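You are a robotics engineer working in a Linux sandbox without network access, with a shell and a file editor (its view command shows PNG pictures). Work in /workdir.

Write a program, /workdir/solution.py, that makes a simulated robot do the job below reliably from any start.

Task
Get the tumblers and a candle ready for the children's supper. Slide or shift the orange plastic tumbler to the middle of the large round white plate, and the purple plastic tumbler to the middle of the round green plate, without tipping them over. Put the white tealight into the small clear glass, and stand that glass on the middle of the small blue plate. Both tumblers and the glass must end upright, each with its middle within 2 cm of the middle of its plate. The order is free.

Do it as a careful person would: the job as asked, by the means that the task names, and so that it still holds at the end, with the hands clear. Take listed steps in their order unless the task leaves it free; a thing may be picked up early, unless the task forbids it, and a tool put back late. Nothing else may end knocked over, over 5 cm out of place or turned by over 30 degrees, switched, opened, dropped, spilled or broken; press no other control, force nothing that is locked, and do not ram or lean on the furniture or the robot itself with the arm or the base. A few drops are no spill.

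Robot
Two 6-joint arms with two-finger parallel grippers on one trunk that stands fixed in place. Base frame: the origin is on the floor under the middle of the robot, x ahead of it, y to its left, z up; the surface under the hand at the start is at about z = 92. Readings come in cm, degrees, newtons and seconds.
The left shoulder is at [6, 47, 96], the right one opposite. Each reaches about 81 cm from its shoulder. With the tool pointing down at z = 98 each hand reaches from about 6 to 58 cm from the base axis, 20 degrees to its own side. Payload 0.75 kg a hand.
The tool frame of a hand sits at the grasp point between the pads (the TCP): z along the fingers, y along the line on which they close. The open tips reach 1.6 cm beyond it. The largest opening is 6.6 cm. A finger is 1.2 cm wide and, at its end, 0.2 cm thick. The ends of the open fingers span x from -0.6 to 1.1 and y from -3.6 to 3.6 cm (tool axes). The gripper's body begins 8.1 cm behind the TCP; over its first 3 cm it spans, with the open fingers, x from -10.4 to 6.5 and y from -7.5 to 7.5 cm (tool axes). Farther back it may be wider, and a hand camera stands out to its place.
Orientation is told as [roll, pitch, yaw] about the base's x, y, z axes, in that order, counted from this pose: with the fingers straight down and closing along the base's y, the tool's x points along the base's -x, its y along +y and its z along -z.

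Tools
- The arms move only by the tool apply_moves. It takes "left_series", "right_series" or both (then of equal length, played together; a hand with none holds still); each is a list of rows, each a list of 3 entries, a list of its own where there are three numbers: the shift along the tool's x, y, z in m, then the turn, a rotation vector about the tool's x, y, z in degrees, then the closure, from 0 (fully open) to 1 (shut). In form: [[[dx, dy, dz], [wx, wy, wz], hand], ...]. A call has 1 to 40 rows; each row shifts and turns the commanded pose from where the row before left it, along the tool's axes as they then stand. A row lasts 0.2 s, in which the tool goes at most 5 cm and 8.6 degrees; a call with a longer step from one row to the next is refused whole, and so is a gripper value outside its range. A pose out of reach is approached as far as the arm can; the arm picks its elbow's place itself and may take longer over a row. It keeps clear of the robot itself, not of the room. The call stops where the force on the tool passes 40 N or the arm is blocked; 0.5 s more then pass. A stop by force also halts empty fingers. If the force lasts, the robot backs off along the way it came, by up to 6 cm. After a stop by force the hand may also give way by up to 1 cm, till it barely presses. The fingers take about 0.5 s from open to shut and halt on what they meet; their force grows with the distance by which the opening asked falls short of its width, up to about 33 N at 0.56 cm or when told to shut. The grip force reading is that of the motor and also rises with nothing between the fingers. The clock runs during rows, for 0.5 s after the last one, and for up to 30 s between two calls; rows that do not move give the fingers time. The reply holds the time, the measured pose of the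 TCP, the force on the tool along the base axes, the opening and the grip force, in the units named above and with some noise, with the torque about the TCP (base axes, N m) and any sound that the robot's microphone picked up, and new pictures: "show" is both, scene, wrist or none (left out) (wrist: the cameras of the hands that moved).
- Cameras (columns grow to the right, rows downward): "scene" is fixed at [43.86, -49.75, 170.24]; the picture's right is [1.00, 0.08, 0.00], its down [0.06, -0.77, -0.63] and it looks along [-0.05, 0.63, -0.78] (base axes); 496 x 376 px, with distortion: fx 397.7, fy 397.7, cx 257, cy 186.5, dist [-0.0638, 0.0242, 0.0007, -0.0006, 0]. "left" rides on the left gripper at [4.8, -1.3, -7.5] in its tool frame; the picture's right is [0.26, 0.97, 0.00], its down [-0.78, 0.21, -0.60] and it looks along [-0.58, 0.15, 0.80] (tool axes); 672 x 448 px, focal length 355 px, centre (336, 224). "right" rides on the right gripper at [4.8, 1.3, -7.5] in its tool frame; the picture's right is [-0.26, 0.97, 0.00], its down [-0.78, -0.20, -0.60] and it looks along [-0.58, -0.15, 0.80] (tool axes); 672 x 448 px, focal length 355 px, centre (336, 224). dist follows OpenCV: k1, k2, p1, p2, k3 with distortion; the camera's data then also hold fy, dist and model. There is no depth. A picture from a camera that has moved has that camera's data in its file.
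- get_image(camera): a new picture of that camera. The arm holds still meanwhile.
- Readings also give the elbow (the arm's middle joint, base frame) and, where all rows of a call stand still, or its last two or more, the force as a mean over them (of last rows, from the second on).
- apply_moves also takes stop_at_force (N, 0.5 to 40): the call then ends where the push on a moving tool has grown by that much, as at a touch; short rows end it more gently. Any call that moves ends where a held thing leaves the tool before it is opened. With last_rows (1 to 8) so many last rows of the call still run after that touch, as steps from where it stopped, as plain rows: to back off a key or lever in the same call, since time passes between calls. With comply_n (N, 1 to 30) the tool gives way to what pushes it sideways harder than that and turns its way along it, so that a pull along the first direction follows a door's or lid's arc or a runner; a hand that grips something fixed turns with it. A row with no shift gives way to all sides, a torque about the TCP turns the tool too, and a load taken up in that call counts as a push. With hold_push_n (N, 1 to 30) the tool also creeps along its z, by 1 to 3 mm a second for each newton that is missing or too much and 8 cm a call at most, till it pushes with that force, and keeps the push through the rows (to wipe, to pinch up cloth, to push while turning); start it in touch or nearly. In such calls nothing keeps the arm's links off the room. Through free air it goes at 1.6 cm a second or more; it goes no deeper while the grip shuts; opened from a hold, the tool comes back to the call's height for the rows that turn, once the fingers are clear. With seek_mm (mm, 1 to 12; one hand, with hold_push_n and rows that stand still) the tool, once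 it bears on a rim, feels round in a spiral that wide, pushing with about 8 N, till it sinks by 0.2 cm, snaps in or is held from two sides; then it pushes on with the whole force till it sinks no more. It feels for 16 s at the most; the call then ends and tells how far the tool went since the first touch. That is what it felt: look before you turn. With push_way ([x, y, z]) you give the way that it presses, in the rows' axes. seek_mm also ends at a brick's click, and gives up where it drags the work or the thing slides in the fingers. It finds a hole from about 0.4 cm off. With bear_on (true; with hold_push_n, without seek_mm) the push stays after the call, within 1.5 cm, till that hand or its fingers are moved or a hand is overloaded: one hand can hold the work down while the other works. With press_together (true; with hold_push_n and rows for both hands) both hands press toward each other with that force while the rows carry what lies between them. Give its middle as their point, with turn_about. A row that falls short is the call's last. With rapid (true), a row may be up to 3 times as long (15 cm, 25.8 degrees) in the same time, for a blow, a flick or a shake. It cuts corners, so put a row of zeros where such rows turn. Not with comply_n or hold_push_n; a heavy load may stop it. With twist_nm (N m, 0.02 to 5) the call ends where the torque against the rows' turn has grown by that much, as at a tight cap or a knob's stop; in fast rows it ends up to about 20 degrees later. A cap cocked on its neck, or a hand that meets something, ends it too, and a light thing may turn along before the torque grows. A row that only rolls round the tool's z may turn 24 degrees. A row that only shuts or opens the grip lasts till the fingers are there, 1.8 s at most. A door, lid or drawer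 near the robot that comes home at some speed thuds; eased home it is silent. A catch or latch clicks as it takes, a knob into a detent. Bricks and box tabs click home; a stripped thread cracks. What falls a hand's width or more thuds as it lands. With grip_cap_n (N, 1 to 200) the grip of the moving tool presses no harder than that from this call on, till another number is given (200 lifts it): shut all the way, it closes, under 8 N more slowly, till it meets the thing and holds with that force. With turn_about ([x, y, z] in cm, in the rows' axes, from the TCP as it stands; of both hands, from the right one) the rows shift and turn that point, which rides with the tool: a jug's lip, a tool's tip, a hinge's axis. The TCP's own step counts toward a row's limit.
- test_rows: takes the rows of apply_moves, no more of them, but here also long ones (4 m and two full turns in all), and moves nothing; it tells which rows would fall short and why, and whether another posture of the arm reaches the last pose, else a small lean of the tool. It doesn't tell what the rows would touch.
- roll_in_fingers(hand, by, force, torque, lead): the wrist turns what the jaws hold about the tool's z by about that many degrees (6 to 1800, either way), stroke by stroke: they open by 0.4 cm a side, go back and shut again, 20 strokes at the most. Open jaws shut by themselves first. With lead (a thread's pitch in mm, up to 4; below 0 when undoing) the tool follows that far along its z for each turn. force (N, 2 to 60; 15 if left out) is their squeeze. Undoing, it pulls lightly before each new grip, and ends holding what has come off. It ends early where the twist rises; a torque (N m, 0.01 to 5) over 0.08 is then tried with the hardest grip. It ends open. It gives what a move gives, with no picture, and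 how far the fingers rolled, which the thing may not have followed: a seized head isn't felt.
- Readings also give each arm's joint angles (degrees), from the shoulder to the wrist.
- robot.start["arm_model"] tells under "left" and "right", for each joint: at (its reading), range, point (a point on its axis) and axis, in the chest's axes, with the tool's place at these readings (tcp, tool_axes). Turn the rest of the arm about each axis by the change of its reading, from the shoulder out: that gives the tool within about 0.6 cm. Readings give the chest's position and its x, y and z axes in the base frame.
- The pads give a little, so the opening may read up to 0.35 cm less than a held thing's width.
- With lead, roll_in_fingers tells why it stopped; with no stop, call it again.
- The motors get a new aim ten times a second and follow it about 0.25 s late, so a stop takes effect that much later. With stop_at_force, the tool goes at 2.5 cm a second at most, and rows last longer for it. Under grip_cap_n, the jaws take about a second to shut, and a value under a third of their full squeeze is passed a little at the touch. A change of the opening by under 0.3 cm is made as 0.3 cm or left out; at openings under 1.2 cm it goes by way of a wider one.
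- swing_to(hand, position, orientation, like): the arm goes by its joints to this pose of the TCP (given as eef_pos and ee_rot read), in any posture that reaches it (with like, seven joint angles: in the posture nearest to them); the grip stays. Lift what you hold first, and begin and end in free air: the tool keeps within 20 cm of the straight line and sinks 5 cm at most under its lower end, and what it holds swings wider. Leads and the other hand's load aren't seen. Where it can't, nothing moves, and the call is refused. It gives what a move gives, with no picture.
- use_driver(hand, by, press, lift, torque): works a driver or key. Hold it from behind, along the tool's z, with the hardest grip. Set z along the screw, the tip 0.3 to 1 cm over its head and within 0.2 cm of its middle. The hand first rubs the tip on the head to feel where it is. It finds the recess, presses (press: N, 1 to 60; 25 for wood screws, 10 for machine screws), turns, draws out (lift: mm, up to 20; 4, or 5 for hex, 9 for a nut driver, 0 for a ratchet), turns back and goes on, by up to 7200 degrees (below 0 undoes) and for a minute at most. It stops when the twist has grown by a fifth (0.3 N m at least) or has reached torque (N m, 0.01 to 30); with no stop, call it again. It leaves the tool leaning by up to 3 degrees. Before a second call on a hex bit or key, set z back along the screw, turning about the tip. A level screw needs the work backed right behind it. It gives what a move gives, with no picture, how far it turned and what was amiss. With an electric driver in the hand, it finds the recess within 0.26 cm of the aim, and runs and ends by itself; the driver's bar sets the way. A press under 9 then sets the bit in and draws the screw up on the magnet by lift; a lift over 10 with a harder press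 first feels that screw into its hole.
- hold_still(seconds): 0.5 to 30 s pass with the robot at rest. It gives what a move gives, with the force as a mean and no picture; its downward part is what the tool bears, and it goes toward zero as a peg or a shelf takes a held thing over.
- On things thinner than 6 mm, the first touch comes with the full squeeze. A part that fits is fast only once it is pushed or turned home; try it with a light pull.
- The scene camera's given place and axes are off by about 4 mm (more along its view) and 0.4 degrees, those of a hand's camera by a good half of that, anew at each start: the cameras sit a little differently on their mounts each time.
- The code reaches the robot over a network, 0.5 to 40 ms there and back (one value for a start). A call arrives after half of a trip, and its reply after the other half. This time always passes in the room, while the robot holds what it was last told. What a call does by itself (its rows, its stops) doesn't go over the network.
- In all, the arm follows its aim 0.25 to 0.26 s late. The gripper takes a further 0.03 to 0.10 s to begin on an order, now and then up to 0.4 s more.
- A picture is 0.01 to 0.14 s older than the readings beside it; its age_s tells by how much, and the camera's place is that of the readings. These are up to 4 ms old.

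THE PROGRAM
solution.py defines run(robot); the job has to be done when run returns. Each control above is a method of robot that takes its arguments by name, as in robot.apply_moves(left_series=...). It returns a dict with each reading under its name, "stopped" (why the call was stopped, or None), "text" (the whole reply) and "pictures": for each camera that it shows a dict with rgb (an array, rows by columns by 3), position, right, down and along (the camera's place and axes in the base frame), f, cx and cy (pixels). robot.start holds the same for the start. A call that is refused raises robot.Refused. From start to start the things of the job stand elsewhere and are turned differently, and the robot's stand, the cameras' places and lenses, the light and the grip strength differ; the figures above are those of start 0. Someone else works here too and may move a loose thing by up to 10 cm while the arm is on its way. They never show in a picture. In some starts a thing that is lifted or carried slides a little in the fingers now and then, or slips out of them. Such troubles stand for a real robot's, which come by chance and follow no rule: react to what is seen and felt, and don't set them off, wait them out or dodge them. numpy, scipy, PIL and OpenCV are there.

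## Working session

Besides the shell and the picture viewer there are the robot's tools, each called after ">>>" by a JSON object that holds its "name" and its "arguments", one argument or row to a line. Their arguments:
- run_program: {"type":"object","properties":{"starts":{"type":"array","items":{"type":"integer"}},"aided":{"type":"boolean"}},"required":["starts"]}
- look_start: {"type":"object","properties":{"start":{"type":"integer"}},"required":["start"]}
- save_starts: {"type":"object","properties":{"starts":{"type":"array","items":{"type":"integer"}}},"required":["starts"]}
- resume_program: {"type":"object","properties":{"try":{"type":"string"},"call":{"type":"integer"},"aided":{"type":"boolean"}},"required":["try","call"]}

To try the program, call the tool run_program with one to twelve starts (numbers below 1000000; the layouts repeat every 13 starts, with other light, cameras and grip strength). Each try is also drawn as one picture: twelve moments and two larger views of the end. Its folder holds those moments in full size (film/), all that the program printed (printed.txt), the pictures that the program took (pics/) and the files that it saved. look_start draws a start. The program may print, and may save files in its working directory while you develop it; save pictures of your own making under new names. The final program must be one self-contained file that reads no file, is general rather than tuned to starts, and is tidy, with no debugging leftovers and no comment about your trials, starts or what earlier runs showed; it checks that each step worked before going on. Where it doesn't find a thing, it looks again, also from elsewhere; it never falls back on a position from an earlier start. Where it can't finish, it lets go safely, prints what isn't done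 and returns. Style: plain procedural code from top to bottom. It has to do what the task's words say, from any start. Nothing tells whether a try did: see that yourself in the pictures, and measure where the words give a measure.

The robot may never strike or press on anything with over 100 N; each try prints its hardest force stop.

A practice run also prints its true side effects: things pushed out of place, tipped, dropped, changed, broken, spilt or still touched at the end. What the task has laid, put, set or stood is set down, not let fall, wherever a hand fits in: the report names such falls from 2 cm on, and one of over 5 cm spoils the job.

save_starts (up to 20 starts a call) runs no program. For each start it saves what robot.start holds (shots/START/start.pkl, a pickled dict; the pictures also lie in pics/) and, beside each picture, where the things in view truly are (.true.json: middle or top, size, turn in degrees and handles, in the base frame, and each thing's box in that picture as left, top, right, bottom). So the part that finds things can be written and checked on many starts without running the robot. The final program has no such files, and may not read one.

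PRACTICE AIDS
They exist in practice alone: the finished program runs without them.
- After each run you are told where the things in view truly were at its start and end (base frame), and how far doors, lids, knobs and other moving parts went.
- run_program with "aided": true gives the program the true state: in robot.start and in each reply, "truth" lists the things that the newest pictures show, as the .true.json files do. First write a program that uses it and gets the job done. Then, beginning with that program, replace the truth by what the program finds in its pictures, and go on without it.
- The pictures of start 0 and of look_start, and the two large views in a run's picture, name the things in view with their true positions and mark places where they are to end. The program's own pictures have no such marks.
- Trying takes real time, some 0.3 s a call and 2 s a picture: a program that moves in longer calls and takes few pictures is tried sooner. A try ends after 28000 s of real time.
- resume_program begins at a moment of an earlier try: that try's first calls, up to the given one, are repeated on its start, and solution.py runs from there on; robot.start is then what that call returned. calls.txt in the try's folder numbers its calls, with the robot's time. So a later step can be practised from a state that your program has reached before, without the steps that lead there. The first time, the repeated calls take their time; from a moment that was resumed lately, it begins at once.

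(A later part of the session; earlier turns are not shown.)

View /workdir/dev/m.png

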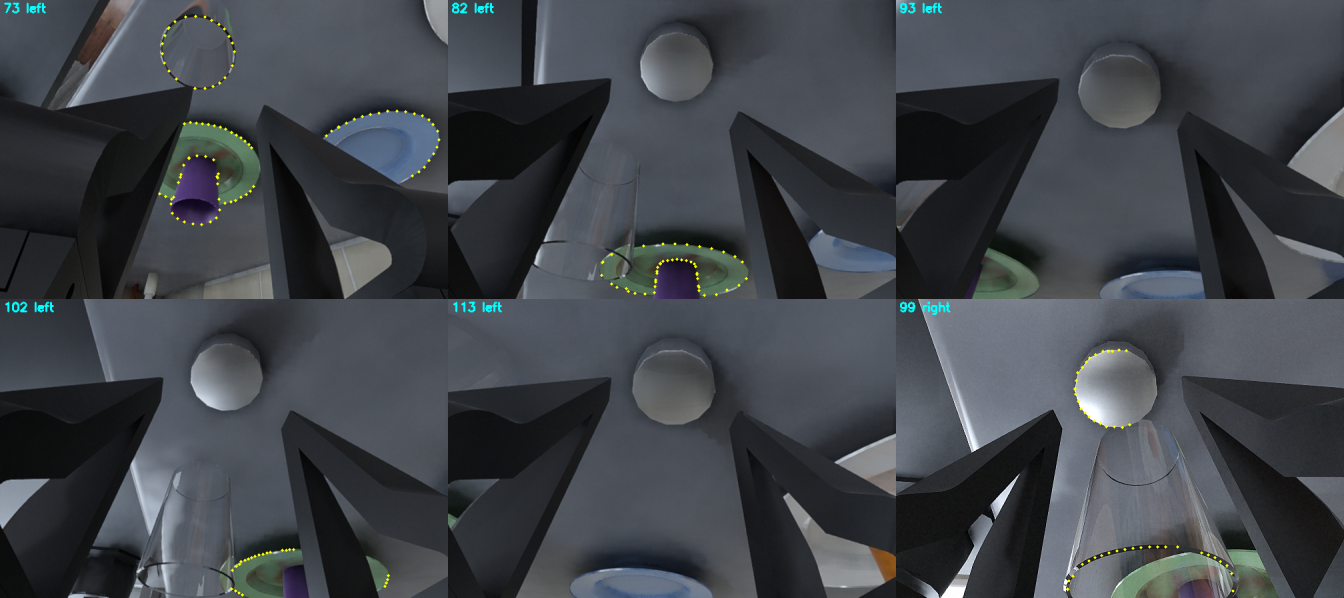

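```bash
cd /workdir; ls; ls dev; wc dev/sol.py; sed -n 1,400p dev/sol.py
```

```text
dev
pics
runs
shots
solution.py
start0
__pycache__
aims.py
calls.py
cmp.py
col.py
col2.py
collect.py
data.py
devsol.py
ed.py
ed1.py
ed2.py
ed3.py
ed4.py
ends.py
fing.py
fing2.py
fitfr.py
inject.py
kin.py
m.png
m2.png
marks.py
maxf.py
mnt.py
mnt2.py
moved.py
obs.pkl
obs2.pkl
oc.py
oc2.py
op.py
pics.py
replay.py
res.py
show.py
sol.py
sol_v1.py
sol_v2.py
sol_v3.py
t1.py
t10.py
t2.py
t3.py
t4.py
t5.py
t6.py
t7.py
t8.py
t9.out
t9.py
tau.py
tau2.py
tools.py
tr.py
vis.py
wrap.py
 1113  7324 56057 dev/sol.py
"""Centre the two tumblers on their plates, put the tealight into the glass and stand the glass on the blue plate.

Lengths are in cm and angles in degrees. Every picture refines one map, which holds the places of the things
together with the errors of the arms' joint readings. A "spot" is a pose of a hand with a level closing axis:
x, y, z of the middle of the fingertips, the bearing of the camera's side, and the fingers' lean to that bearing.
"""
import itertools

import cv2
import numpy as np
from scipy.ndimage import map_coordinates
from scipy.optimize import least_squares
from scipy.spatial.transform import Rotation

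COUNTER, WALL, PLATE_FLOOR, GLASS_FLOOR = 92.0, 82.0, 0.5, 0.9
PLATES, TUMBLERS = ('white', 'green', 'blue'), ('orange', 'purple', 'spare')
GOAL = {'orange': 'white', 'purple': 'green', 'tealight': 'glass', 'glass': 'blue'}
TITLE = {'orange': 'orange tumbler', 'purple': 'purple tumbler', 'tealight': 'tealight', 'glass': 'glass',
         'white': 'white plate', 'green': 'green plate', 'blue': 'blue plate'}
NEIGHBOUR = {'orange': 'white', 'white': 'orange', 'purple': 'green', 'green': 'purple',
             'tealight': 'glass', 'glass': 'tealight', 'blue': 'blue'}
# Outline by which a thing is seen: lowest height, radius there, greatest height, radius there.
SHAPE = {'white': (1.95, 11.5, 2.2, 11.5), 'green': (1.9, 10.0, 2.2, 10.0), 'blue': (2.0, 8.8, 2.2, 8.8),
         'orange': (0.0, 2.6, 8.55, 3.5), 'purple': (0.0, 2.6, 8.55, 3.5), 'spare': (0.0, 2.6, 8.55, 3.5),
         'glass': (7.95, 2.9, 8.0, 2.9), 'tealight': (1.45, 1.86, 1.5, 1.86)}
# Grasp: how far the tips pass the axis, stand-off (back, up), opening before and after, width held, force, how far
# the thing has slid down for each cm that the opening grows, and its grips (height over the foot, lean), best first.
TUMBLER_GRASP = {'depth': 1.2, 'off': (6.5, 0), 'before': 6.6, 'after': 6.6, 'width': 5.9, 'force': 10, 'slide': 4.8,
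                 'grips': [(3.2, 40), (3.2, 45), (3.2, 35), (5.0, 50)]}
GRASP = {'orange': TUMBLER_GRASP, 'purple': TUMBLER_GRASP,
         'glass': {'depth': 1.0, 'off': (6.5, 0), 'before': 6.6, 'after': 6.6, 'width': 5.5, 'force': 15, 'slide': 9.3,
                   'grips': [(3.4, 40), (3.4, 45), (3.4, 35), (4.0, 47), (4.5, 50), (5.3, 52), (6.1, 54), (6.1, 57), (6.1, 60), (6.1, 45)]},
         'tealight': {'depth': 0, 'off': (0, 3.6), 'before': 5.4, 'after': 4.2, 'width': 3.7, 'force': 12, 'slide': 0,
                      'grips': [(0.9, lean) for lean in (0, -8, 8, -15, 15, -22, 22, -28, 28)]}}
TEALIGHT_DROP_HEIGHT = 6.9

SIDE = {'left': -1, 'right': 1}
SHOULDER = {'left': np.array([6.0, 47.0, 96.0]), 'right': np.array([6.0, -47.0, 96.0])}
UPPER_ARM, FOREARM, HAND, ELBOW_KINK = 30.58, 29.96, 20.0, 11.31
FRICTION = np.array([0.1, 0.7, 0.45, 0.15, 0.3, 0.12])
WIDEST = 6.6
TIP, CAMERA = np.array([0.36, 0.0, 1.65]), np.array([4.8, 0.0, -7.5])
# One finger in the tool frame, y counted from its pad: its edge as the camera sees it, and its two convex parts.
FINGER_EDGE = np.array([[1.44, 1.61, -1.5], [0.87, 0.03, 1.68], [-0.14, 0.0, 1.62], [-1.98, 0.5, -3.5]])
FINGER_PARTS = [np.array([[0.87, 0, 1.7], [-0.14, 0, 1.65], [1.8, 2.4, -3.1], [1.9, 0.45, -3.8], [-2.6, 0.7, -5.2], [-2, 2.6, -4.5]]),
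                np.array([[2.7, 0.55, -4.6], [2.7, 2.6, -4.5], [3.2, 0.6, -5.6], [3.2, 2.7, -5.6], [0, 0.6, -6], [0, 2.7, -6]])]
# The shifts from its given place, in tool axes, that are tried for a hand's camera.
MOUNT_ERRORS = np.array(list(itertools.product(np.linspace(-0.75, 0.75, 31), repeat=3)))
# Boxes round the rest of the hand, as ranges of x, y and z: rail, camera, bracket, wrist.
HAND_BOXES = [((-2, 2), (-7.5, 7.5), (-11.5, -8.1)), ((2, 6.5), (-3.5, 3.5), (-9.5, -7)),
              ((-11.2, -2), (-2.2, 2.2), (-13, -9.6)), ((-3.5, 3.5), (-3.5, 3.5), (-23, -11))]
BODY_POINTS = np.array([point for box in HAND_BOXES
                        for point in itertools.product(*(np.linspace(a, b, 2 + int((b - a) / 3)) for a, b in box))])

# Where the map keeps what: joint offsets and shift of each arm, turn and shift of the scene camera, feet of the things.
SLOT = {'left': np.arange(0, 9), 'right': np.arange(9, 18), 'scene': np.arange(18, 24),
        **{name: np.arange(24 + 3 * k, 27 + 3 * k) for k, name in enumerate(SHAPE)}}
ARM_DOUBT = [0.7, 0.7, 0.7, 4.5, 4.5, 4.5, 1.2, 1.2, 1.2]


# ---------------------------------------------------------------- arm geometry

def about_z(angle):
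    c, s = np.cos(np.radians(angle)), np.sin(np.radians(angle))
    return np.array([[c, -s, 0], [s, c, 0], [0, 0, 1]])


def about_y(angle):
    c, s = np.cos(np.radians(angle)), np.sin(np.radians(angle))
    return np.array([[c, 0, s], [0, 1, 0], [-s, 0, c]])


def wrapped(angle):
    return (angle + 180) % 360 - 180


def read_joints(reading, hand):
    j, side = reading[hand + '_joint angles'], SIDE[hand]
    return np.array([side * j[0], j[1] + ELBOW_KINK, j[3] - ELBOW_KINK, side * j[4], j[5], side * j[6]])


def read_pose(reading, hand):
    turn = Rotation.from_euler('xyz', reading[hand + '_ee_rot'], degrees=True).as_matrix()
    return np.array(reading[hand + '_eef_pos'], float), turn @ about_y(180)


def forward(hand, q):
    upper = about_z(q[0]) @ about_y(q[1])
    fore = upper @ about_y(q[2])
    axes = fore @ about_z(q[3]) @ about_y(q[4]) @ about_z(q[5])
    return SHOULDER[hand] + UPPER_ARM * upper[:, 2] + FOREARM * fore[:, 2] + HAND * axes[:, 2], axes


def inverse(hand, position, axes):
    """Joint angles for a tool pose; out of reach, the elbow comes out straight."""
    w = position - HAND * axes[:, 2] - SHOULDER[hand]
    bend = np.arccos(np.clip((w @ w - UPPER_ARM ** 2 - FOREARM ** 2) / (2 * UPPER_ARM * FOREARM), -1, 1))
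    pitch = np.arctan2(np.hypot(w[0], w[1]), w[2]) - np.arctan2(FOREARM * np.sin(bend), UPPER_ARM + FOREARM * np.cos(bend))
    arm = np.degrees([np.arctan2(w[1], w[0]), pitch, bend])
    m = (about_z(arm[0]) @ about_y(arm[1] + arm[2])).T @ axes
    return np.r_[arm, np.degrees([np.arctan2(m[1, 2], m[0, 2]), np.arccos(np.clip(m[2, 2], -1, 1)), np.arctan2(m[2, 1], -m[2, 0])])]


def steepest_wrist(roll):
    """How far the wrist may bend at this roll with the hand still clear of the forearm."""
    return np.interp(np.abs(roll), [70, 110, 145], [122, 112, 98])


def joint_room(q):
    """Degrees left to the nearest joint limit or stretched or folded pose."""
    return min(78 - q[1], q[1] + 35, q[2] - 12.5, 145 - q[2], 170 - abs(q[3]), q[4] - 10, steepest_wrist(q[5]) - q[4], 172 - abs(q[5]))


def true_pose(state, hand, q):
    position, axes = forward(hand, q + state[SLOT[hand][:6]])
    return position + state[SLOT[hand][6:]], axes


def hand_pose(world, hand):
    return true_pose(world['state'], hand, read_joints(world['now'], hand))


def attitude(bearing, lean):
    return about_z(bearing) @ about_y(180 - lean) @ about_z(180)


def joints_for(world, hand, spot):
    """The joint readings that put a hand at a spot; at the end of its reach it leans a little more."""
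    errors = world['state'][SLOT[hand]]
    for more in np.arange(0, 4.5, 0.5):
        axes = attitude(spot[3], spot[4] + more * np.sign(spot[4]))
        q = wrapped(inverse(hand, spot[:3] - axes @ TIP - errors[6:], axes) - errors[:6])
        if q[2] > 16.5:
            break
    return q


def spot_of(world, hand):
    position, axes = hand_pose(world, hand)
    bearing = np.degrees(np.arctan2(-axes[0, 1], axes[1, 1])) + 180
    lean = np.degrees(np.arctan2(axes[:, 2] @ about_z(bearing)[:, 0], -axes[2, 2]))
    return np.r_[position + axes @ TIP, wrapped(bearing), lean]


def backed(spot, back, up=0.0):
    """The spot drawn back along the fingers and raised."""
    return spot + np.r_[[0, 0, up] - back * attitude(*spot[3:])[:, 2], 0, 0]


# ---------------------------------------------------------------- finding things in one picture

def to_pixels(view, points):
    p = (points - view['origin']) @ view['axes']
    xy = p[..., :2] / np.maximum(p[..., 2:], 0.05)
    r2 = np.minimum((xy ** 2).sum(-1, keepdims=True), 2.0)
    return xy * (1 + view['dist'][0] * r2 + view['dist'][1] * r2 ** 2) * view['focal'] + view['centre']


def to_rays(view, pixels):
    xy = seen = (pixels - view['centre']) / view['focal']
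    for _ in range(4):
        r2 = (xy ** 2).sum(-1, keepdims=True)
        xy = seen / (1 + view['dist'][0] * r2 + view['dist'][1] * r2 ** 2)
    return np.concatenate([xy, np.ones_like(r2)], -1)


def on_level(origin, rays, level):
    return origin[:2] + rays[..., :2] * (level - origin[2]) / np.minimum(rays[..., 2:], -0.02)


def sample(image, pixels):
    if image.ndim == 3:
        return np.stack([sample(image[..., k], pixels) for k in range(image.shape[2])], -1)
    return map_coordinates(image, [pixels[..., 1] - 0.5, pixels[..., 0] - 0.5], order=1, mode='nearest')


def camera_of(picture):
    axes = Rotation.from_matrix(np.array([picture['right'], picture['down'], picture['along']], float).T).as_matrix()
    return {'origin': np.array(picture['position'], float), 'axes': axes, 'dist': picture.get('dist', [0, 0]),
            'focal': np.array([picture['f'], picture.get('fy', picture['f'])]), 'centre': np.array([picture['cx'], picture['cy']])}


def finger_points(points, opening, side):
    return (points + [0, opening / 2, 0]) * [1, side, 1]


def finger_match(reading, hand, picture):
    """How well the fingers' edges fit a hand's picture, for each of the MOUNT_ERRORS."""
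    view, (position, axes) = camera_of(picture), read_pose(reading, hand)
    light = cv2.GaussianBlur(np.log(picture['rgb'].mean(2, dtype=np.float32) + 10), (0, 0), 1.3)
    gx, gy, match = cv2.Sobel(light, -1, 1, 0) / 8, cv2.Sobel(light, -1, 0, 1) / 8, 0
    for side in (-1, 1):
        corners = position + finger_points(FINGER_EDGE, reading[hand + '_opening'], side)[::-side] @ axes.T
        for a, b in zip(corners, corners[1:]):
            along = to_pixels(view, b) - to_pixels(view, a)
            across = (gx * along[1] - gy * along[0]) / np.linalg.norm(along)
            points = np.linspace(a, b, 12)[1:-1] - (MOUNT_ERRORS @ axes.T)[:, None]
            match += sample(np.tanh(across / 0.15), to_pixels(view, points)).mean(1) / 6
    return match


def crests(strength, angle, least, free):
    """Places and normals of the ridge lines of a filter's response."""
    rows, cols = np.nonzero((strength > least) & free)
    at, middle = np.stack([cols, rows], -1) + 0.5, strength[rows, cols]
    normal = np.stack([np.cos(angle[rows, cols]), np.sin(angle[rows, cols])], -1)
    before, after = sample(strength, at - normal), sample(strength, at + normal)
    top = (middle > before) & (middle >= after)
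    shift = 0.5 * (before - after)[top] / (before + after - 2 * middle)[top]
    return at[top] + shift[:, None] * normal[top], normal[top]


def colour_classes(colour):
    """Which things a colour fits, counted from that of the counter."""
    red, blue, light = colour.T
    return {'green': (red < -0.1) & (blue < -0.12) & (light > -0.7),
            'blue': (red < -0.07) & (red > -0.33) & (blue > 0.085) & (blue < 0.33) & (light > -0.35),
            'spare': (red < -0.35) & (blue > 0.25),
            'purple': (red > 0.05) & (blue > 0.1) & (red + blue > 0.22),
            'orange': (red > 0.15) & (red - blue > 0.45),
            'white': (np.hypot(red - 0.04, blue + 0.07) < 0.13) & (light > -0.1),
            'tealight': (np.hypot(red - 0.02, blue + 0.08) < 0.11) & (light > 0.2)}


def free_pixels(view, size, tool, opening):
    """The part of a picture that the hand's own fingers do not cover."""
    hidden = np.ones(size, np.uint8)
    hidden[1:-1, 1:-1] = 0
    for side, part in itertools.product((-1, 1), FINGER_PARTS if tool else []):
        corners = to_pixels(view, tool[0] + finger_points(part, opening, side) @ tool[1].T)
        cv2.fillConvexPoly(hidden, cv2.convexHull(corners.astype(np.int32)), 1)
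    return cv2.dilate(hidden, np.ones((7, 7), np.uint8)) == 0


def log_colour(rgb):
    """Redness, blueness and lightness, on a scale where a camera's cast and brightness are mere shifts."""
    log = np.log(rgb + 10)
    return np.dstack([log[..., 0] - log[..., 1], log[..., 2] - log[..., 1], log.mean(2)])


def edge_marks(rgb, colour, free):
    """For each coloured thing, the edge points that have its colour on one side, with normals to that side."""
    gx, gy = cv2.Sobel(rgb, -1, 1, 0) / 8, cv2.Sobel(rgb, -1, 0, 1) / 8
    xx, yy, xy = (gx * gx).sum(2), (gy * gy).sum(2), (gx * gy).sum(2)
    at, normal = crests(np.sqrt(xx + yy), 0.5 * np.arctan2(2 * xy, xx - yy), 4.0, free)
    at, normal = np.vstack([at, at]), np.vstack([normal, -normal])
    inner, outer = sample(colour, at + 3 * normal), sample(colour, at - 3 * normal)
    inside, outside, lighter, marks = colour_classes(inner), colour_classes(outer), inner[:, 2] - outer[:, 2], {}
    # The orange tumbler tints the shade beside it, which is then told from its wall by being darker.
    outside['orange'] &= lighter < 0.45
    for name in inside:
        keep = inside[name] & (lighter > 0.18 if name in ('white', 'tealight') else ~outside[name])
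        marks[name] = at[keep], normal[keep]
    return marks


def rim_marks(rgb, free, width):
    """Points on thin dark lines, as the rim of a clear glass makes them."""
    light = cv2.GaussianBlur(np.log(rgb.mean(2, dtype=np.float32) + 10), (0, 0), width)
    xx, yy, xy = (cv2.Sobel(light, -1, *order) / 4 for order in ((2, 0), (0, 2), (1, 1)))
    depth = (0.5 * (xx + yy) + np.hypot(0.5 * (xx - yy), xy)) * width ** 2
    at, normal = crests(depth, 0.5 * np.arctan2(2 * xy, xx - yy), 0.022, free)
    sides = np.stack([sample(light, at + side * 2.5 * width * normal) for side in (-1, 1)]) - sample(light, at)
    keep = (sides.min(0) > 0.04) & (sides.min(0) > 0.25 * sides.max(0))
    return np.vstack([at[keep], at[keep]]), np.vstack([normal[keep], -normal[keep]])


def misfit(origin, rays, name, foot):
    """Angle in radians by which each ray misses the outline of an upright thing, and the outward direction there."""
    low, r_low, high, r_high = SHAPE[name]
    slope = rays[:, :2] / np.minimum(rays[:, 2:], -0.02)
    start = origin[:2] - foot[:2] + slope * (foot[2] - origin[2])
    taper = (r_high - r_low) / (high - low)
    run = np.linalg.norm(slope, axis=1) + 1e-9
    along = (start * slope).sum(1) / run
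    across = np.sqrt(np.maximum((start ** 2).sum(1) - along ** 2, 0))
    height = np.clip((across * taper / np.sqrt(np.maximum(run ** 2 - taper ** 2, 1e-9)) - along) / run, low, high)
    radial = start + slope * height[:, None]
    radius = np.linalg.norm(radial, axis=1) + 1e-9
    outward = radial / radius[:, None]
    distance = np.abs(origin[2] - foot[2] - height) * np.sqrt(1 + run ** 2) + 1e-6
    return (radius - r_low - taper * (height - low)) / distance / np.sqrt(1 + (outward * slope).sum(1) ** 2), outward


def candidates(view, name, level, around, reach):
    """The likeliest middles of a thing's top circle, each with its apparent scale, by voting."""
    (at, normal), (high, radius) = view['marks'][name], SHAPE[name][2:]
    point, beside, within = (on_level(view['origin'], to_rays(view, pixels) @ view['axes'].T, level + high)
                             for pixels in (at, at + normal[:, ::-1] * [1, -1], at + normal))
    length = np.linalg.norm(beside - point, axis=1)
    inward = (beside - point)[:, ::-1] * [1, -1] / (length[:, None] + 1e-9)
    inward *= np.sign(((within - point) * inward).sum(1))[:, None]
    cell, corner, scales = radius / 10, around - reach, np.geomspace(0.8, 1.25, 7)
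    size = (2 * reach / cell).astype(int)
    votes = np.stack([cv2.GaussianBlur(np.histogram2d(*((point + scale * radius * inward - corner) / cell).T, size, [[0, k] for k in size],
                                                      weights=np.minimum(length, 2 * cell) / (2 * np.pi * scale * radius))[0], (0, 0), 1.3)
                      for scale in scales])
    best, found = votes.max(0), []
    while len(found) < 3 and best.max() > 0.006:
        i, j = np.unravel_index(best.argmax(), best.shape)
        found.append((corner + (np.array([i, j]) + 0.5) * cell, scales[votes[:, i, j].argmax()]))
        best[max(i - 5, 0):i + 6, max(j - 5, 0):j + 6] = 0
    return found


def tilted(view, change):
    turn = Rotation.from_rotvec([change[0], change[1], 0], degrees=True).as_matrix()
    return {**view, 'origin': view['origin'] + [0, 0, change[2]], 'axes': turn @ view['axes']}


def coverage(view, name, foot, outward):
    """The share of a thing's outline on which marks were met, and that share of its part in sight."""
    low, r_low, high, r_high = SHAPE[name]
    angle = (np.arange(36) + 0.5) * np.pi / 18
    ring = np.stack([np.cos(angle), np.sin(angle), 0 * angle], -1)
    upper, lower = foot + ring * r_high + [0, 0, high], foot + ring * r_low + [0, 0, low]
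    ray = upper - view['origin']
    is_upper = (ray * ring).sum(1) / np.minimum(ray[:, 2], -0.01) < (r_high - r_low) / (high - low)
    outline = np.where(is_upper[:, None], upper, lower)
    pixels = to_pixels(view, outline)
    in_sight = sample(view['free'].astype(np.float32), pixels) > 0.5
    for other, other_foot in view['solid'].items():
        if other != name and other_foot[2] + SHAPE[other][2] > foot[2] + high + 0.8:
            in_sight &= misfit(view['origin'], outline - view['origin'], other, other_foot)[0] > 0
    arc = np.linalg.norm(np.roll(pixels, 1, 0) - pixels, axis=1)
    hits = np.bincount((np.arctan2(outward[:, 1], outward[:, 0]) // (np.pi / 18)).astype(int) % 36, minlength=36)
    met = hits >= 0.3 * np.minimum(arc, np.median(arc))
    return met.sum() / 36, met.sum() / max((in_sight | met).sum(), 1)


def fit_outline(view, name, level, xy, scale, doubt):
    """Fit a thing's outline to the marks near a candidate, letting the camera's tilt and height give by about doubt."""
    (at, normal), (high, radius) = view['marks'][name], SHAPE[name][2:]
    rays, nudged = to_rays(view, at), to_rays(view, at + normal)
    steep = 0.55 / (rays ** 2).sum(1)

    def pixels_off(x, some):
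        camera = tilted(view, x)
        miss, outward = misfit(camera['origin'], some @ camera['axes'].T, name, np.r_[x[3:], level])
        return miss * view['focal'][0], outward

    drop = view['origin'][2] - level - high
    x = np.r_[0, 0, drop / scale - drop, view['origin'][:2] + (xy - view['origin'][:2]) / scale]
    per_cm = view['focal'][0] / np.linalg.norm(np.r_[xy, level + high] - view['origin'])
    fine = np.hypot(1.2, 0.06 * per_cm)
    for gate in (*np.hypot(fine, np.array([0.2, 0.08, 0.025, 0]) * radius * per_cm), None):
        miss, outward = pixels_off(x, rays)
        near = (np.abs(miss) < (gate or fine)) & (miss - pixels_off(x, nudged)[0] > steep)
        if near.sum() < 12:
            return None
        if gate:
            some = rays[near][::1 + near.sum() // 150]
            x = least_squares(lambda y: np.r_[pixels_off(y, some)[0] * 3 / gate, np.repeat(y[:3] / doubt, 9) / 2],
                              x, loss='soft_l1', max_nfev=8).x
    camera = tilted(view, x)
    share, of_visible = coverage(camera, name, np.r_[x[3:], level], outward[near])
    to_top = view['axes'] @ camera['axes'].T @ (np.r_[x[3:], level + high] - camera['origin'])
    order = np.argsort(np.arctan2(outward[near, 1], outward[near, 0]))
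    return {'xy': on_level(view['origin'], to_top, level + high), 'share': share, 'of_visible': of_visible,
            'rays': rays[near][order[np.linspace(0, len(order) - 1, 24).astype(int)]],
            'blur': np.hypot(1.0, 0.1 * per_cm) / view['focal'][0],
            'score': share + of_visible - 0.02 * ((x[:3] / doubt) ** 2).sum()}


# ---------------------------------------------------------------- the map

def new_world(start):
    state = np.r_[np.zeros(24), np.ravel([[50, 0, COUNTER + PLATE_FLOOR * (name in ('orange', 'purple'))] for name in SHAPE])]
    doubt = np.r_[ARM_DOUBT, ARM_DOUBT, [0.4] * 3, [0.5] * 3, [40, 40, 0.05] * len(SHAPE)]
    return {'state': state, 'cover': np.diag(doubt ** 2), 'known': set(), 'now': start, 'held': None, 'failed': [], 'missed': [],
            'adrift': set(), 'hunch': {}, 'counter': {camera: [] for camera in ('scene', *SIDE)},
            'mount': {hand: np.zeros(3) for hand in SIDE}, 'matches': {hand: [] for hand in SIDE},
            'aim': {hand: inverse(hand, *read_pose(start, hand)) for hand in SIDE},
            'way': {hand: np.zeros(6) for hand in SIDE}, 'closure': {hand: 0.0 for hand in SIDE},
            'looked': {hand: read_joints(start, hand) for hand in SIDE}}


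def foot_of(world, name):
    return world['state'][SLOT[name]]


def expect(world, name, foot, sideways, upward):
    """Forget what was measured of a thing and expect its foot here, within so much."""
    k = SLOT[name]
    world['state'][k] = foot
    world['cover'][k, :] = world['cover'][:, k] = 0
    world['cover'][k, k] = np.square([sideways, sideways, upward])


def camera_pose(world, camera, given, state):
    """Where a camera truly is, for one state of the map."""
    if camera == 'scene':
        errors = state[SLOT['scene']]
        return given['origin'] + errors[3:], Rotation.from_rotvec(errors[:3], degrees=True).as_matrix() @ given['axes']
    q = read_joints(world['now'], camera)
    (read, read_axes), (position, axes) = forward(camera, q), true_pose(state, camera, q)
    turn = axes @ read_axes.T
    return position + turn @ (given['origin'] - read) + axes @ world['mount'][camera], turn @ given['axes']
```

```bash
cd /workdir; sed -n 400,800p dev/sol.py
```

```text
def refit(world, camera, given, fits, loose):
    """The map's state, covariance and misfit after one picture, if the things in loose may have been moved."""
    prior, state, cover = world['state'], world['state'].copy(), world['cover'].copy()
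    for name, fit in fits.items():
        state[SLOT[name][:2]] = fit['xy']
        cover[SLOT[name][:2], SLOT[name][:2]] += 36 * (name in loose)

    def residuals(x):
        origin, axes = camera_pose(world, camera, given, x)
        return np.concatenate([misfit(origin, fit['rays'] @ axes.T, name, x[SLOT[name]])[0] / fit['blur'] for name, fit in fits.items()])

    for _ in range(4):
        miss = residuals(state)
        slopes = np.zeros((len(miss), len(state)))
        for k in np.concatenate([SLOT[name] for name in (camera, *fits)]):
            slopes[:, k] = (residuals(state + 1e-4 * (np.arange(len(state)) == k)) - miss) / 1e-4
        surprise = slopes @ (state - prior) - miss
        weight = np.linalg.inv(slopes @ cover @ slopes.T + np.eye(len(miss)))
        gain = cover @ slopes.T @ weight
        state = prior + gain @ surprise
    cover -= gain @ slopes @ cover
    return state, (cover + cover.T) / 2, surprise @ weight @ surprise - 0.15 * len(miss)


def is_plain(view, name, fit):
    """Whether an outline is complete enough to tell a thing's place without knowing it beforehand."""
    if name not in ('glass', 'tealight', 'white'):
        return fit['share'] > 0.45 and fit['of_visible'] > 0.62 and fit['score'] > 1.15
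    crowded = name != 'white' and any(np.linalg.norm(fit['xy'] - foot[:2]) < 3 + SHAPE[name][3]
                                      for other, foot in view['solid'].items() if other in TUMBLERS)
    least = 0.45 if name == 'white' or view['origin'][2] < COUNTER + 45 else 0.72
    return fit['share'] > least and fit['of_visible'] > 0.75 and fit['score'] > 1.3 and not crowded


def find_things(world, view, doubt):
    """The best outline of each thing in a view; a poor one is usable only where the thing was expected."""
    fits = {}
    for name in SHAPE:
        foot, known = foot_of(world, name), name in world['known']
        around, reach = (foot[:2], np.array([16, 16])) if known else (np.array([50, -5]), np.array([32, 60]))
        starts = candidates(view, name, foot[2], around, reach)
        if known and all(np.linalg.norm(xy - foot[:2]) > 0.5 for xy, _ in starts):
            starts.append((foot[:2], 1.0))
        for fit in filter(None, [fit_outline(view, name, foot[2], xy, scale, doubt) for xy, scale in starts]):
            fit['plain'] = is_plain(view, name, fit)
            expected = known and np.linalg.norm(fit['xy'] - foot[:2]) < 1.5 + doubt[0]
            fit['score'] += 0.3 * expected
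            fit['usable'] = fit['plain'] or expected and fit['share'] > (0.45 if name == world['held'] else 0.25) and fit['of_visible'] > 0.55
            fits[name] = max(fits.get(name, fit), fit, key=lambda each: (each['usable'], each['score']))
    return fits


def counter_colour(world, camera, view, colour):
    """The colour of the bare counter in a camera, over all its pictures so far."""
    pixels = 6 * np.argwhere(view['free'][::6, ::6])[:, ::-1] + 0.5
    rays = to_rays(view, pixels) @ view['axes'].T
    bare = (np.abs(on_level(view['origin'], rays, COUNTER) - [53, -13]) < [25, 32]).all(1)
    for name, foot in view['solid'].items():
        bare &= misfit(view['origin'], rays, name, foot)[0] > 0.02
    if bare.sum() > 200:
        world['counter'][camera].append(np.median(sample(colour, pixels[bare]), 0))
    return np.median(world['counter'][camera] or [[-0.05, 0.08, 4.65]], 0)


def calibrate(world, hand, picture):
    """Refine where a hand's camera sits from where the fingers show, over several pictures with different backgrounds."""
    matches, k = world['matches'][hand], SLOT[hand][6:]
    if len(matches) < 12 and not world['held']:
        matches.append(finger_match(world['now'], hand, picture))
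        score = np.sum(matches, 0) - 0.2 * (MOUNT_ERRORS ** 2).sum(1)
        mount = np.average(MOUNT_ERRORS, 0, np.exp((score - score.max()) / (0.01 * len(matches))))
        world['cover'][k, k] += ((mount - world['mount'][hand]) ** 2).sum()
        world['mount'][hand] = mount


def observe(world, camera, picture):
    """Take a picture into the map; returns the names of the things seen in it."""
    given, tool, opening, k = camera_of(picture), None, None, SLOT[camera]
    if camera in SIDE:
        calibrate(world, camera, picture)
        q = read_joints(world['now'], camera)
        travel, world['looked'][camera] = np.abs(q - world['looked'][camera]).max(), q
        world['cover'][k, k] += (np.array([0.3, 0.3, 0.3, 1, 1, 1, 0.2, 0.2, 0.2]) * min(0.1 + 0.01 * travel, 0.6)) ** 2
        tool, opening = hand_pose(world, camera), world['now'][camera + '_opening']
    origin, axes = camera_pose(world, camera, given, world['state'])
    view = {**given, 'origin': origin, 'axes': axes, 'solid': {name: foot_of(world, name) for name in world['known'] - {'glass'}}}
    free = view['free'] = free_pixels(view, picture['rgb'].shape[:2], tool, opening)
    rim_width = float(np.clip(0.075 * picture['f'] / max(origin[2] - COUNTER - 6, 5), 0.9, 3.0))
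    smooth = cv2.GaussianBlur(picture['rgb'].astype(np.float32), (0, 0), 0.9)
    colour = log_colour(smooth)
    colour -= counter_colour(world, camera, view, colour)
    view['marks'] = {**edge_marks(smooth, colour, free), 'glass': rim_marks(picture['rgb'], free, rim_width)}
    unsure = np.sqrt(world['cover'][k, k].max())
    fits = find_things(world, view, np.array([1, 1, 0.45]) + unsure * np.array([0.5, 0.5, 0.15]))
    for name in [name for name, fit in fits.items() if not fit['usable']]:
        hunch = fits.pop(name)
        if name not in world['known'] and hunch['score'] > 1.2:
            world['hunch'][name] = hunch['xy']

    loose = set()
    while fits:
        state, cover, strain = refit(world, camera, given, fits, loose)
        trials = {name: refit(world, camera, given, fits, loose | {name})[2] for name in fits if name not in loose and strain > 15}
        odd = min(trials, key=trials.get, default=None)
        if odd is None or trials[odd] > strain - 12:
            world['state'], world['cover'] = state, cover
            break
        if fits[odd]['plain']:
            loose.add(odd)
        else:
            del fits[odd]
    world['known'] |= set(fits)
    return set(fits)


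# ---------------------------------------------------------------- clearance and planning

def hand_points(opening):
    """Points on the hand in the tool frame, and the gap that each must keep."""
    blade = FINGER_PARTS[0]
    finger = np.vstack([*FINGER_PARTS, *(blade[[0, 1, 0, 1]] + f * (blade[2:] - blade[[0, 1, 0, 1]])[[0, 2, 1, 3]] for f in (0.33, 0.67))])
    fingers = np.vstack([finger_points(finger, opening, side) for side in (-1, 1)])
    return np.vstack([fingers, BODY_POINTS]), np.r_[np.full(len(fingers), 0.2), np.full(len(BODY_POINTS), 0.9)]


def gaps(world, points, ignore, wider=0.0):
    """How far each point is from the counter, the wall and the known things."""
    least = np.minimum(points[:, 2] - COUNTER, WALL - points[:, 0])
    for name in world['known'] - set(ignore):
        foot, (high, radius) = foot_of(world, name), SHAPE[name][2:]
        out = np.linalg.norm(points[:, :2] - foot[:2], axis=1)
        if name in PLATES:
            high = np.interp(out, [0.62 * radius, 0.85 * radius], [PLATE_FLOOR, high])
        beside, above = out - radius - wider, points[:, 2] - foot[2] - high
        least = np.minimum(least, np.hypot(np.maximum(beside, 0), np.maximum(above, 0)) + np.minimum(np.maximum(beside, above), 0))
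    return least


def clearance(world, hand, q, opening=WIDEST, ignore=()):
    position, axes = true_pose(world['state'], hand, q)
    points, keep = hand_points(opening)
    return (gaps(world, position + points @ axes.T, ignore) - keep).min()


def raised(world, hand, q, height=15):
    """The pose with the whole arm lifted at the shoulder until the hand is so high over the counter."""
    position = true_pose(world['state'], hand, q)[0]
    rise = max(COUNTER + height - position[2], 0) / np.linalg.norm(position[:2] - SHOULDER[hand][:2])
    return q - [0, np.degrees(rise), 0, 0, 0, 0]


def lookout(world, hand, name, spot, height):
    """A high pose before a grasp, with the wrist bent as far as it takes to have the thing in the picture."""
    q = raised(world, hand, joints_for(world, hand, backed(spot, *GRASP[name]['off'])), height)
    for _ in range(7):
        position, axes = true_pose(world['state'], hand, q)
        ray = (foot_of(world, name) - position) @ axes - CAMERA
        if ray[0] < -0.24 * ray[2] or abs(q[5]) > 60:
            break
        q[4] = min(q[4] + 3, steepest_wrist(q[5]))
    return q


def grasp_offset(name, height, lean):
    """From a thing's foot to the fingertips, in axes that turn with the bearing."""
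    return GRASP[name]['depth'] * attitude(0, lean)[:, 2] + [0, 0, height]


def spot_at(foot, offset, bearing, lean):
    return np.r_[foot + about_z(bearing) @ offset, bearing, lean]


def foot_at(spot, offset):
    return spot[:3] - about_z(spot[3]) @ offset


def goal_of(world, name):
    """Where a thing's foot is to be when the fingers let go."""
    return foot_of(world, GOAL[name]) + [0, 0, TEALIGHT_DROP_HEIGHT if name == 'tealight' else PLATE_FLOOR]


def apart(a, b):
    return np.linalg.norm(a[:2] - b[:2])


def site_cost(world, hand, name, spot):
    """How awkward it is to bring the open hand to a spot and away again; infinite where it can't be done."""
    at, off = joints_for(world, hand, spot), joints_for(world, hand, backed(spot, *GRASP[name]['off']))
    room = min(joint_room(at), joint_room(off))
    if room < 0 or np.abs(at - off).max() > 35:
        return np.inf
    ignore = (name, 'glass') if name == 'tealight' and spot[2] > COUNTER + 5 else (name,)
    gap = min(clearance(world, hand, q, GRASP[name]['before'], ignore) for q in (at, off, (off + raised(world, hand, off)) / 2))
    across = abs(np.sin(np.radians(spot[3] - at[0])))
    return 6 / min(room + 1, 15) + 2 / min(gap + 0.3, 3) + 0.5 * across if gap > 0 else np.inf


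def sites(world, hand, name, foot, offset, lean):
    """All workable spots that put a thing's foot at a place, each with its cost."""
    spots = [spot_at(foot, offset, bearing, lean) for bearing in range(-180, 180, 10)]
    costs = [site_cost(world, hand, name, spot) for spot in spots]
    return [(cost, spot) for cost, spot in zip(costs, spots) if np.isfinite(cost)]


def places(world, hand, name, goal, offset, lean, leeway):
    """The sites at a goal and, where the arm hardly reaches it, those that leave the glass up to leeway short of it."""
    found, nearer = [], np.r_[(SHOULDER[hand] - goal)[:2], 0] / apart(SHOULDER[hand], goal)
    for short in (0, 0.7, 1.5, 2.3) if name == 'glass' else (0,):
        if short <= max(leeway, 0) and all(cost > 1.6 for cost, _ in found):
            found += [(cost + 1.3 * short, spot) for cost, spot in sites(world, hand, name, goal + short * nearer, offset, lean)]
    return found


def load_points(name):
    """Points round the lower part of a thing, from its foot."""
    angle = np.linspace(0, 2 * np.pi, 12, endpoint=False)
    rim = np.stack([np.cos(angle), np.sin(angle), 0 * angle], -1)
    return np.vstack([rim * SHAPE[name][1], rim * SHAPE[name][3] + [0, 0, min(SHAPE[name][2], 4)]])


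def carry_route(world, hand, name, offset, start, end):
    """The spots of the lowest level way between two spots that is clear for the hand and its load, or None."""
    shift = np.r_[end[:3] - start[:3], wrapped(end[3] - start[3]), 0]
    spots = start + np.outer(np.linspace(0, 1, 2 + int(max(apart(start, end) / 2, abs(shift[3]) / 15))), shift)
    ignore = (name, 'tealight') if name == 'glass' else (name,)
    for lift in (1.0, 1.6, 3.0, 3.6, 5.0, 10.0):
        spots[:, 2] = end[2] + lift
        if gaps(world, np.vstack([foot_at(spot, offset) + load_points(name) for spot in spots]), ignore, wider=0.6).min() < 0.9:
            continue
        path = [joints_for(world, hand, spot) for spot in spots]
        if min(map(joint_room, path)) < 0 or np.abs(np.diff(path, axis=0)).max() > 35:
            return None
        if all(clearance(world, hand, q, GRASP[name]['width'], ignore) > 0.4 for q in path):
            return spots
    return None


def plan_move(world, name, goal):
    """The hand, offset and grasp spot that suit both taking a thing and putting it at a goal, or None."""
    foot, best, least = foot_of(world, name), None, np.inf
    for (rank, (height, lean)), hand in itertools.product(enumerate(GRASP[name]['grips']), SIDE):
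        # Fingers that have shut on nothing may have passed over the flat tealight, so they go lower.
        height -= 0.3 * min(world['missed'].count((name, hand)), 2)
        offset, options = grasp_offset(name, height, lean), []
        ends = places(world, hand, name, goal, offset, lean, apart(foot, goal) - 0.6)
        for (pick_cost, pick), (end_cost, end) in itertools.product(sites(world, hand, name, foot, offset, lean) if ends else [], ends):
            q = joints_for(world, hand, pick)
            turn, come = (np.abs(q - other).max() for other in (joints_for(world, hand, end), read_joints(world['now'], hand)))
            failures = sum(tried == (name, hand) and abs(wrapped(bearing - pick[3])) < 15 for tried, bearing in world['failed'])
            if turn < 150:
                options.append((pick_cost + end_cost + 0.2 * rank + failures + 0.003 * min(come, 100)
                                + 0.005 * (turn + abs(wrapped(pick[3] - end[3]))), pick, end))
        for cost, pick, end in sorted(options, key=lambda option: option[0])[:20]:
            route = carry_route(world, hand, name, offset, pick, end) if cost < least else None
            if route is not None:
                # A thing that slides down should land before its rim leaves the fingers.
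                cost += 2.5 * max(height + route[0, 2] - end[2] + 1 - SHAPE[name][2], 0)
                if cost < least:
                    best, least = (hand, offset, pick), cost
    return best


def free_places(world, name):
    """Places on the bare counter to which a thing could be moved, the handiest for both arms first."""
    grid = [np.array([x, y, COUNTER]) for x in range(31, 50, 2) for y in range(-30, 31, 2)]
    free = [place for place in grid if apart(place, foot_of(world, name)) > 4
            and all(apart(place, foot_of(world, other)) > SHAPE[other][3] + SHAPE[name][3] + (0.7 if other in PLATES else 3.5)
                    for other in world['known'] - {name})]
    return sorted(free, key=lambda place: apart(place, np.array([31, foot_of(world, 'blue')[1]])))


# ---------------------------------------------------------------- moving

def command(robot, world, hand, control, **arguments):
    """Call a control that moves a hand; returns whether it ran to its end."""
    try:
        world['now'] = control(**arguments)
    except robot.Refused:
        world['now'] = {**robot.hold_still(seconds=0.5), 'stopped': 'refused'}
    if 'out of reach' in world['now']['text']:
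        world['adrift'].add(hand)
    if world['now']['stopped']:
        world['aim'][hand], world['way'][hand] = read_joints(world['now'], hand), np.zeros(6)
    return not world['now']['stopped']


def anchor(robot, world, hand):
    """Aim the arm at the pose that it has, so that the rows start from a known aim."""
    now = world['now']
    world['adrift'].discard(hand)
    world['aim'][hand], world['way'][hand] = inverse(hand, *read_pose(now, hand)), np.zeros(6)
    command(robot, world, hand, lambda **pose: robot.swing_to(hand=hand, **pose),
            position=now[hand + '_eef_pos'], orientation=now[hand + '_ee_rot'], like=now[hand + '_joint angles'])


def send(robot, world, hand, rows, **options):
    return all(command(robot, world, hand, robot.apply_moves, **{hand + '_series': rows[first:first + 40]}, **options)
               for first in range(0, len(rows), 40))


def rows_between(hand, start, end, step, closure):
    """Rows that turn the joints evenly from start to end, none longer than step."""
    count = 1
    while True:
        poses = [forward(hand, q) for q in np.linspace(start, end, count + 1)]
        moves = [(a[1].T @ (b[0] - a[0]), Rotation.from_matrix(a[1].T @ b[1]).as_rotvec(degrees=True)) for a, b in zip(poses, poses[1:])]
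        excess = max(max(np.linalg.norm(shift) / step, np.linalg.norm(turn) / 8) for shift, turn in moves)
        if excess <= 1:
            return [[(shift / 100).tolist(), turn.tolist(), closure] for shift, turn in moves]
        count = int(np.ceil(count * excess))


def run_path(robot, world, hand, path, step, slack=False):
    """Take the joints through a list of poses, aiming each ahead by what its friction holds back."""
    here, aim, way, rows = read_joints(world['now'], hand), world['aim'][hand], world['way'][hand], []
    sag = np.clip(aim - here - FRICTION * way, -5, 5)
    for start, end in zip([here, *path], path):
        way = np.where(np.abs(end - start) > 0.12, np.sign(end - start), 0 if slack else way)
        lead = sag + FRICTION * way
        if np.abs(start + lead - aim).max() > 0.05:
            rows += rows_between(hand, aim, start + lead, 3.0, world['closure'][hand])
        aim = end + lead
        rows += rows_between(hand, start + lead, aim, step, world['closure'][hand])
    world['aim'][hand], world['way'][hand] = aim, way
    return send(robot, world, hand, rows)


def staggered(path):
    """The path in small steps that move the shoulder and the elbow in turn, first the one that lifts the hand."""
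    steps = []
    for start, end in zip(path, path[1:]):
        shift, poses = end - start, np.linspace(start, end, 2 + int(np.abs(end - start)[1:3].min() / 1.3))
        for a, b in zip(poses, poses[1:]):
            between = (a + b) / 2
            between[1:3] = np.minimum(a, b)[1:3]
            steps += [between, b] if shift[1] * shift[2] < 0 else [b]
    return steps


def follow(robot, world, hand, path, step):
    """Run a path. In a stretched arm the friction of two joints adds up to a force stop, so that goes on by one at a time."""
    if run_path(robot, world, hand, path, step):
        return True
    here = read_joints(world['now'], hand)
    if 'force' not in world['now']['stopped'] or here[2] > 55:
        return False
    nearest = np.abs(np.array(path) - here).max(1).argmin()
    return run_path(robot, world, hand, staggered([here, *path[min(nearest + 1, len(path) - 1):]]), step, slack=True)


def is_at(world, hand, spot, within):
    """Whether the fingertips are at a spot: within so much along the closing axis, and twice that otherwise."""
    off = spot_of(world, hand) - spot
    return np.linalg.norm(about_z(-spot[3]) @ off[:3] / [2, 1, 2]) < within and abs(off[4]) < 5


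def glide(robot, world, hand, spot, step, within, tries=4):
    """Move to a nearby spot and correct what the soft joints leave over."""
    goal = joints_for(world, hand, spot)
    if joint_room(goal) < -2.5 or np.abs(goal - read_joints(world['now'], hand)).max() > 60:
        return False
    for _ in range(tries):
        if is_at(world, hand, spot, within):
            break
        if not follow(robot, world, hand, [goal], step):
            return False
    return True


def travel(robot, world, hand, goal):
    """Rise, and swing over the things to a high pose."""
    start = raised(world, hand, read_joints(world['now'], hand))
    if hand in world['adrift'] and follow(robot, world, hand, [start], 3.5):
        anchor(robot, world, hand)
    share = np.linspace(0, 1, 3 + int(np.abs(goal - start).max() / 20))
    for arch in range(0, 25, 4):
        path = start + np.outer(share, goal - start) - np.outer(np.sin(np.pi * share), [0, arch, 0, 0, 0, 0])
        path[1:-1, 4] = np.minimum(path[1:-1, 4], steepest_wrist(path[1:-1, 5]))
        if min(clearance(world, hand, q) for q in path[1:-1]) > 3:
            break
    return follow(robot, world, hand, list(path), 3.5)


def park(robot, world, hand):
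    """Take a hand out of the way, to its own side."""
    q = read_joints(world['now'], hand)
    goal = np.array([-4 * SIDE[hand], -24, 90, 0, 92, q[5]])
    if np.linalg.norm(forward(hand, q)[0] - forward(hand, goal)[0]) > 6:
        travel(robot, world, hand, goal)


def reach_over(robot, world, hand, goal):
    for other in set(SIDE) - {hand}:
        park(robot, world, other)
    return travel(robot, world, hand, goal)


def stay(robot, world, hand, count=1, **options):
    return send(robot, world, hand, [[[0, 0, 0], [0, 0, 0], world['closure'][hand]]] * count, **options)
```

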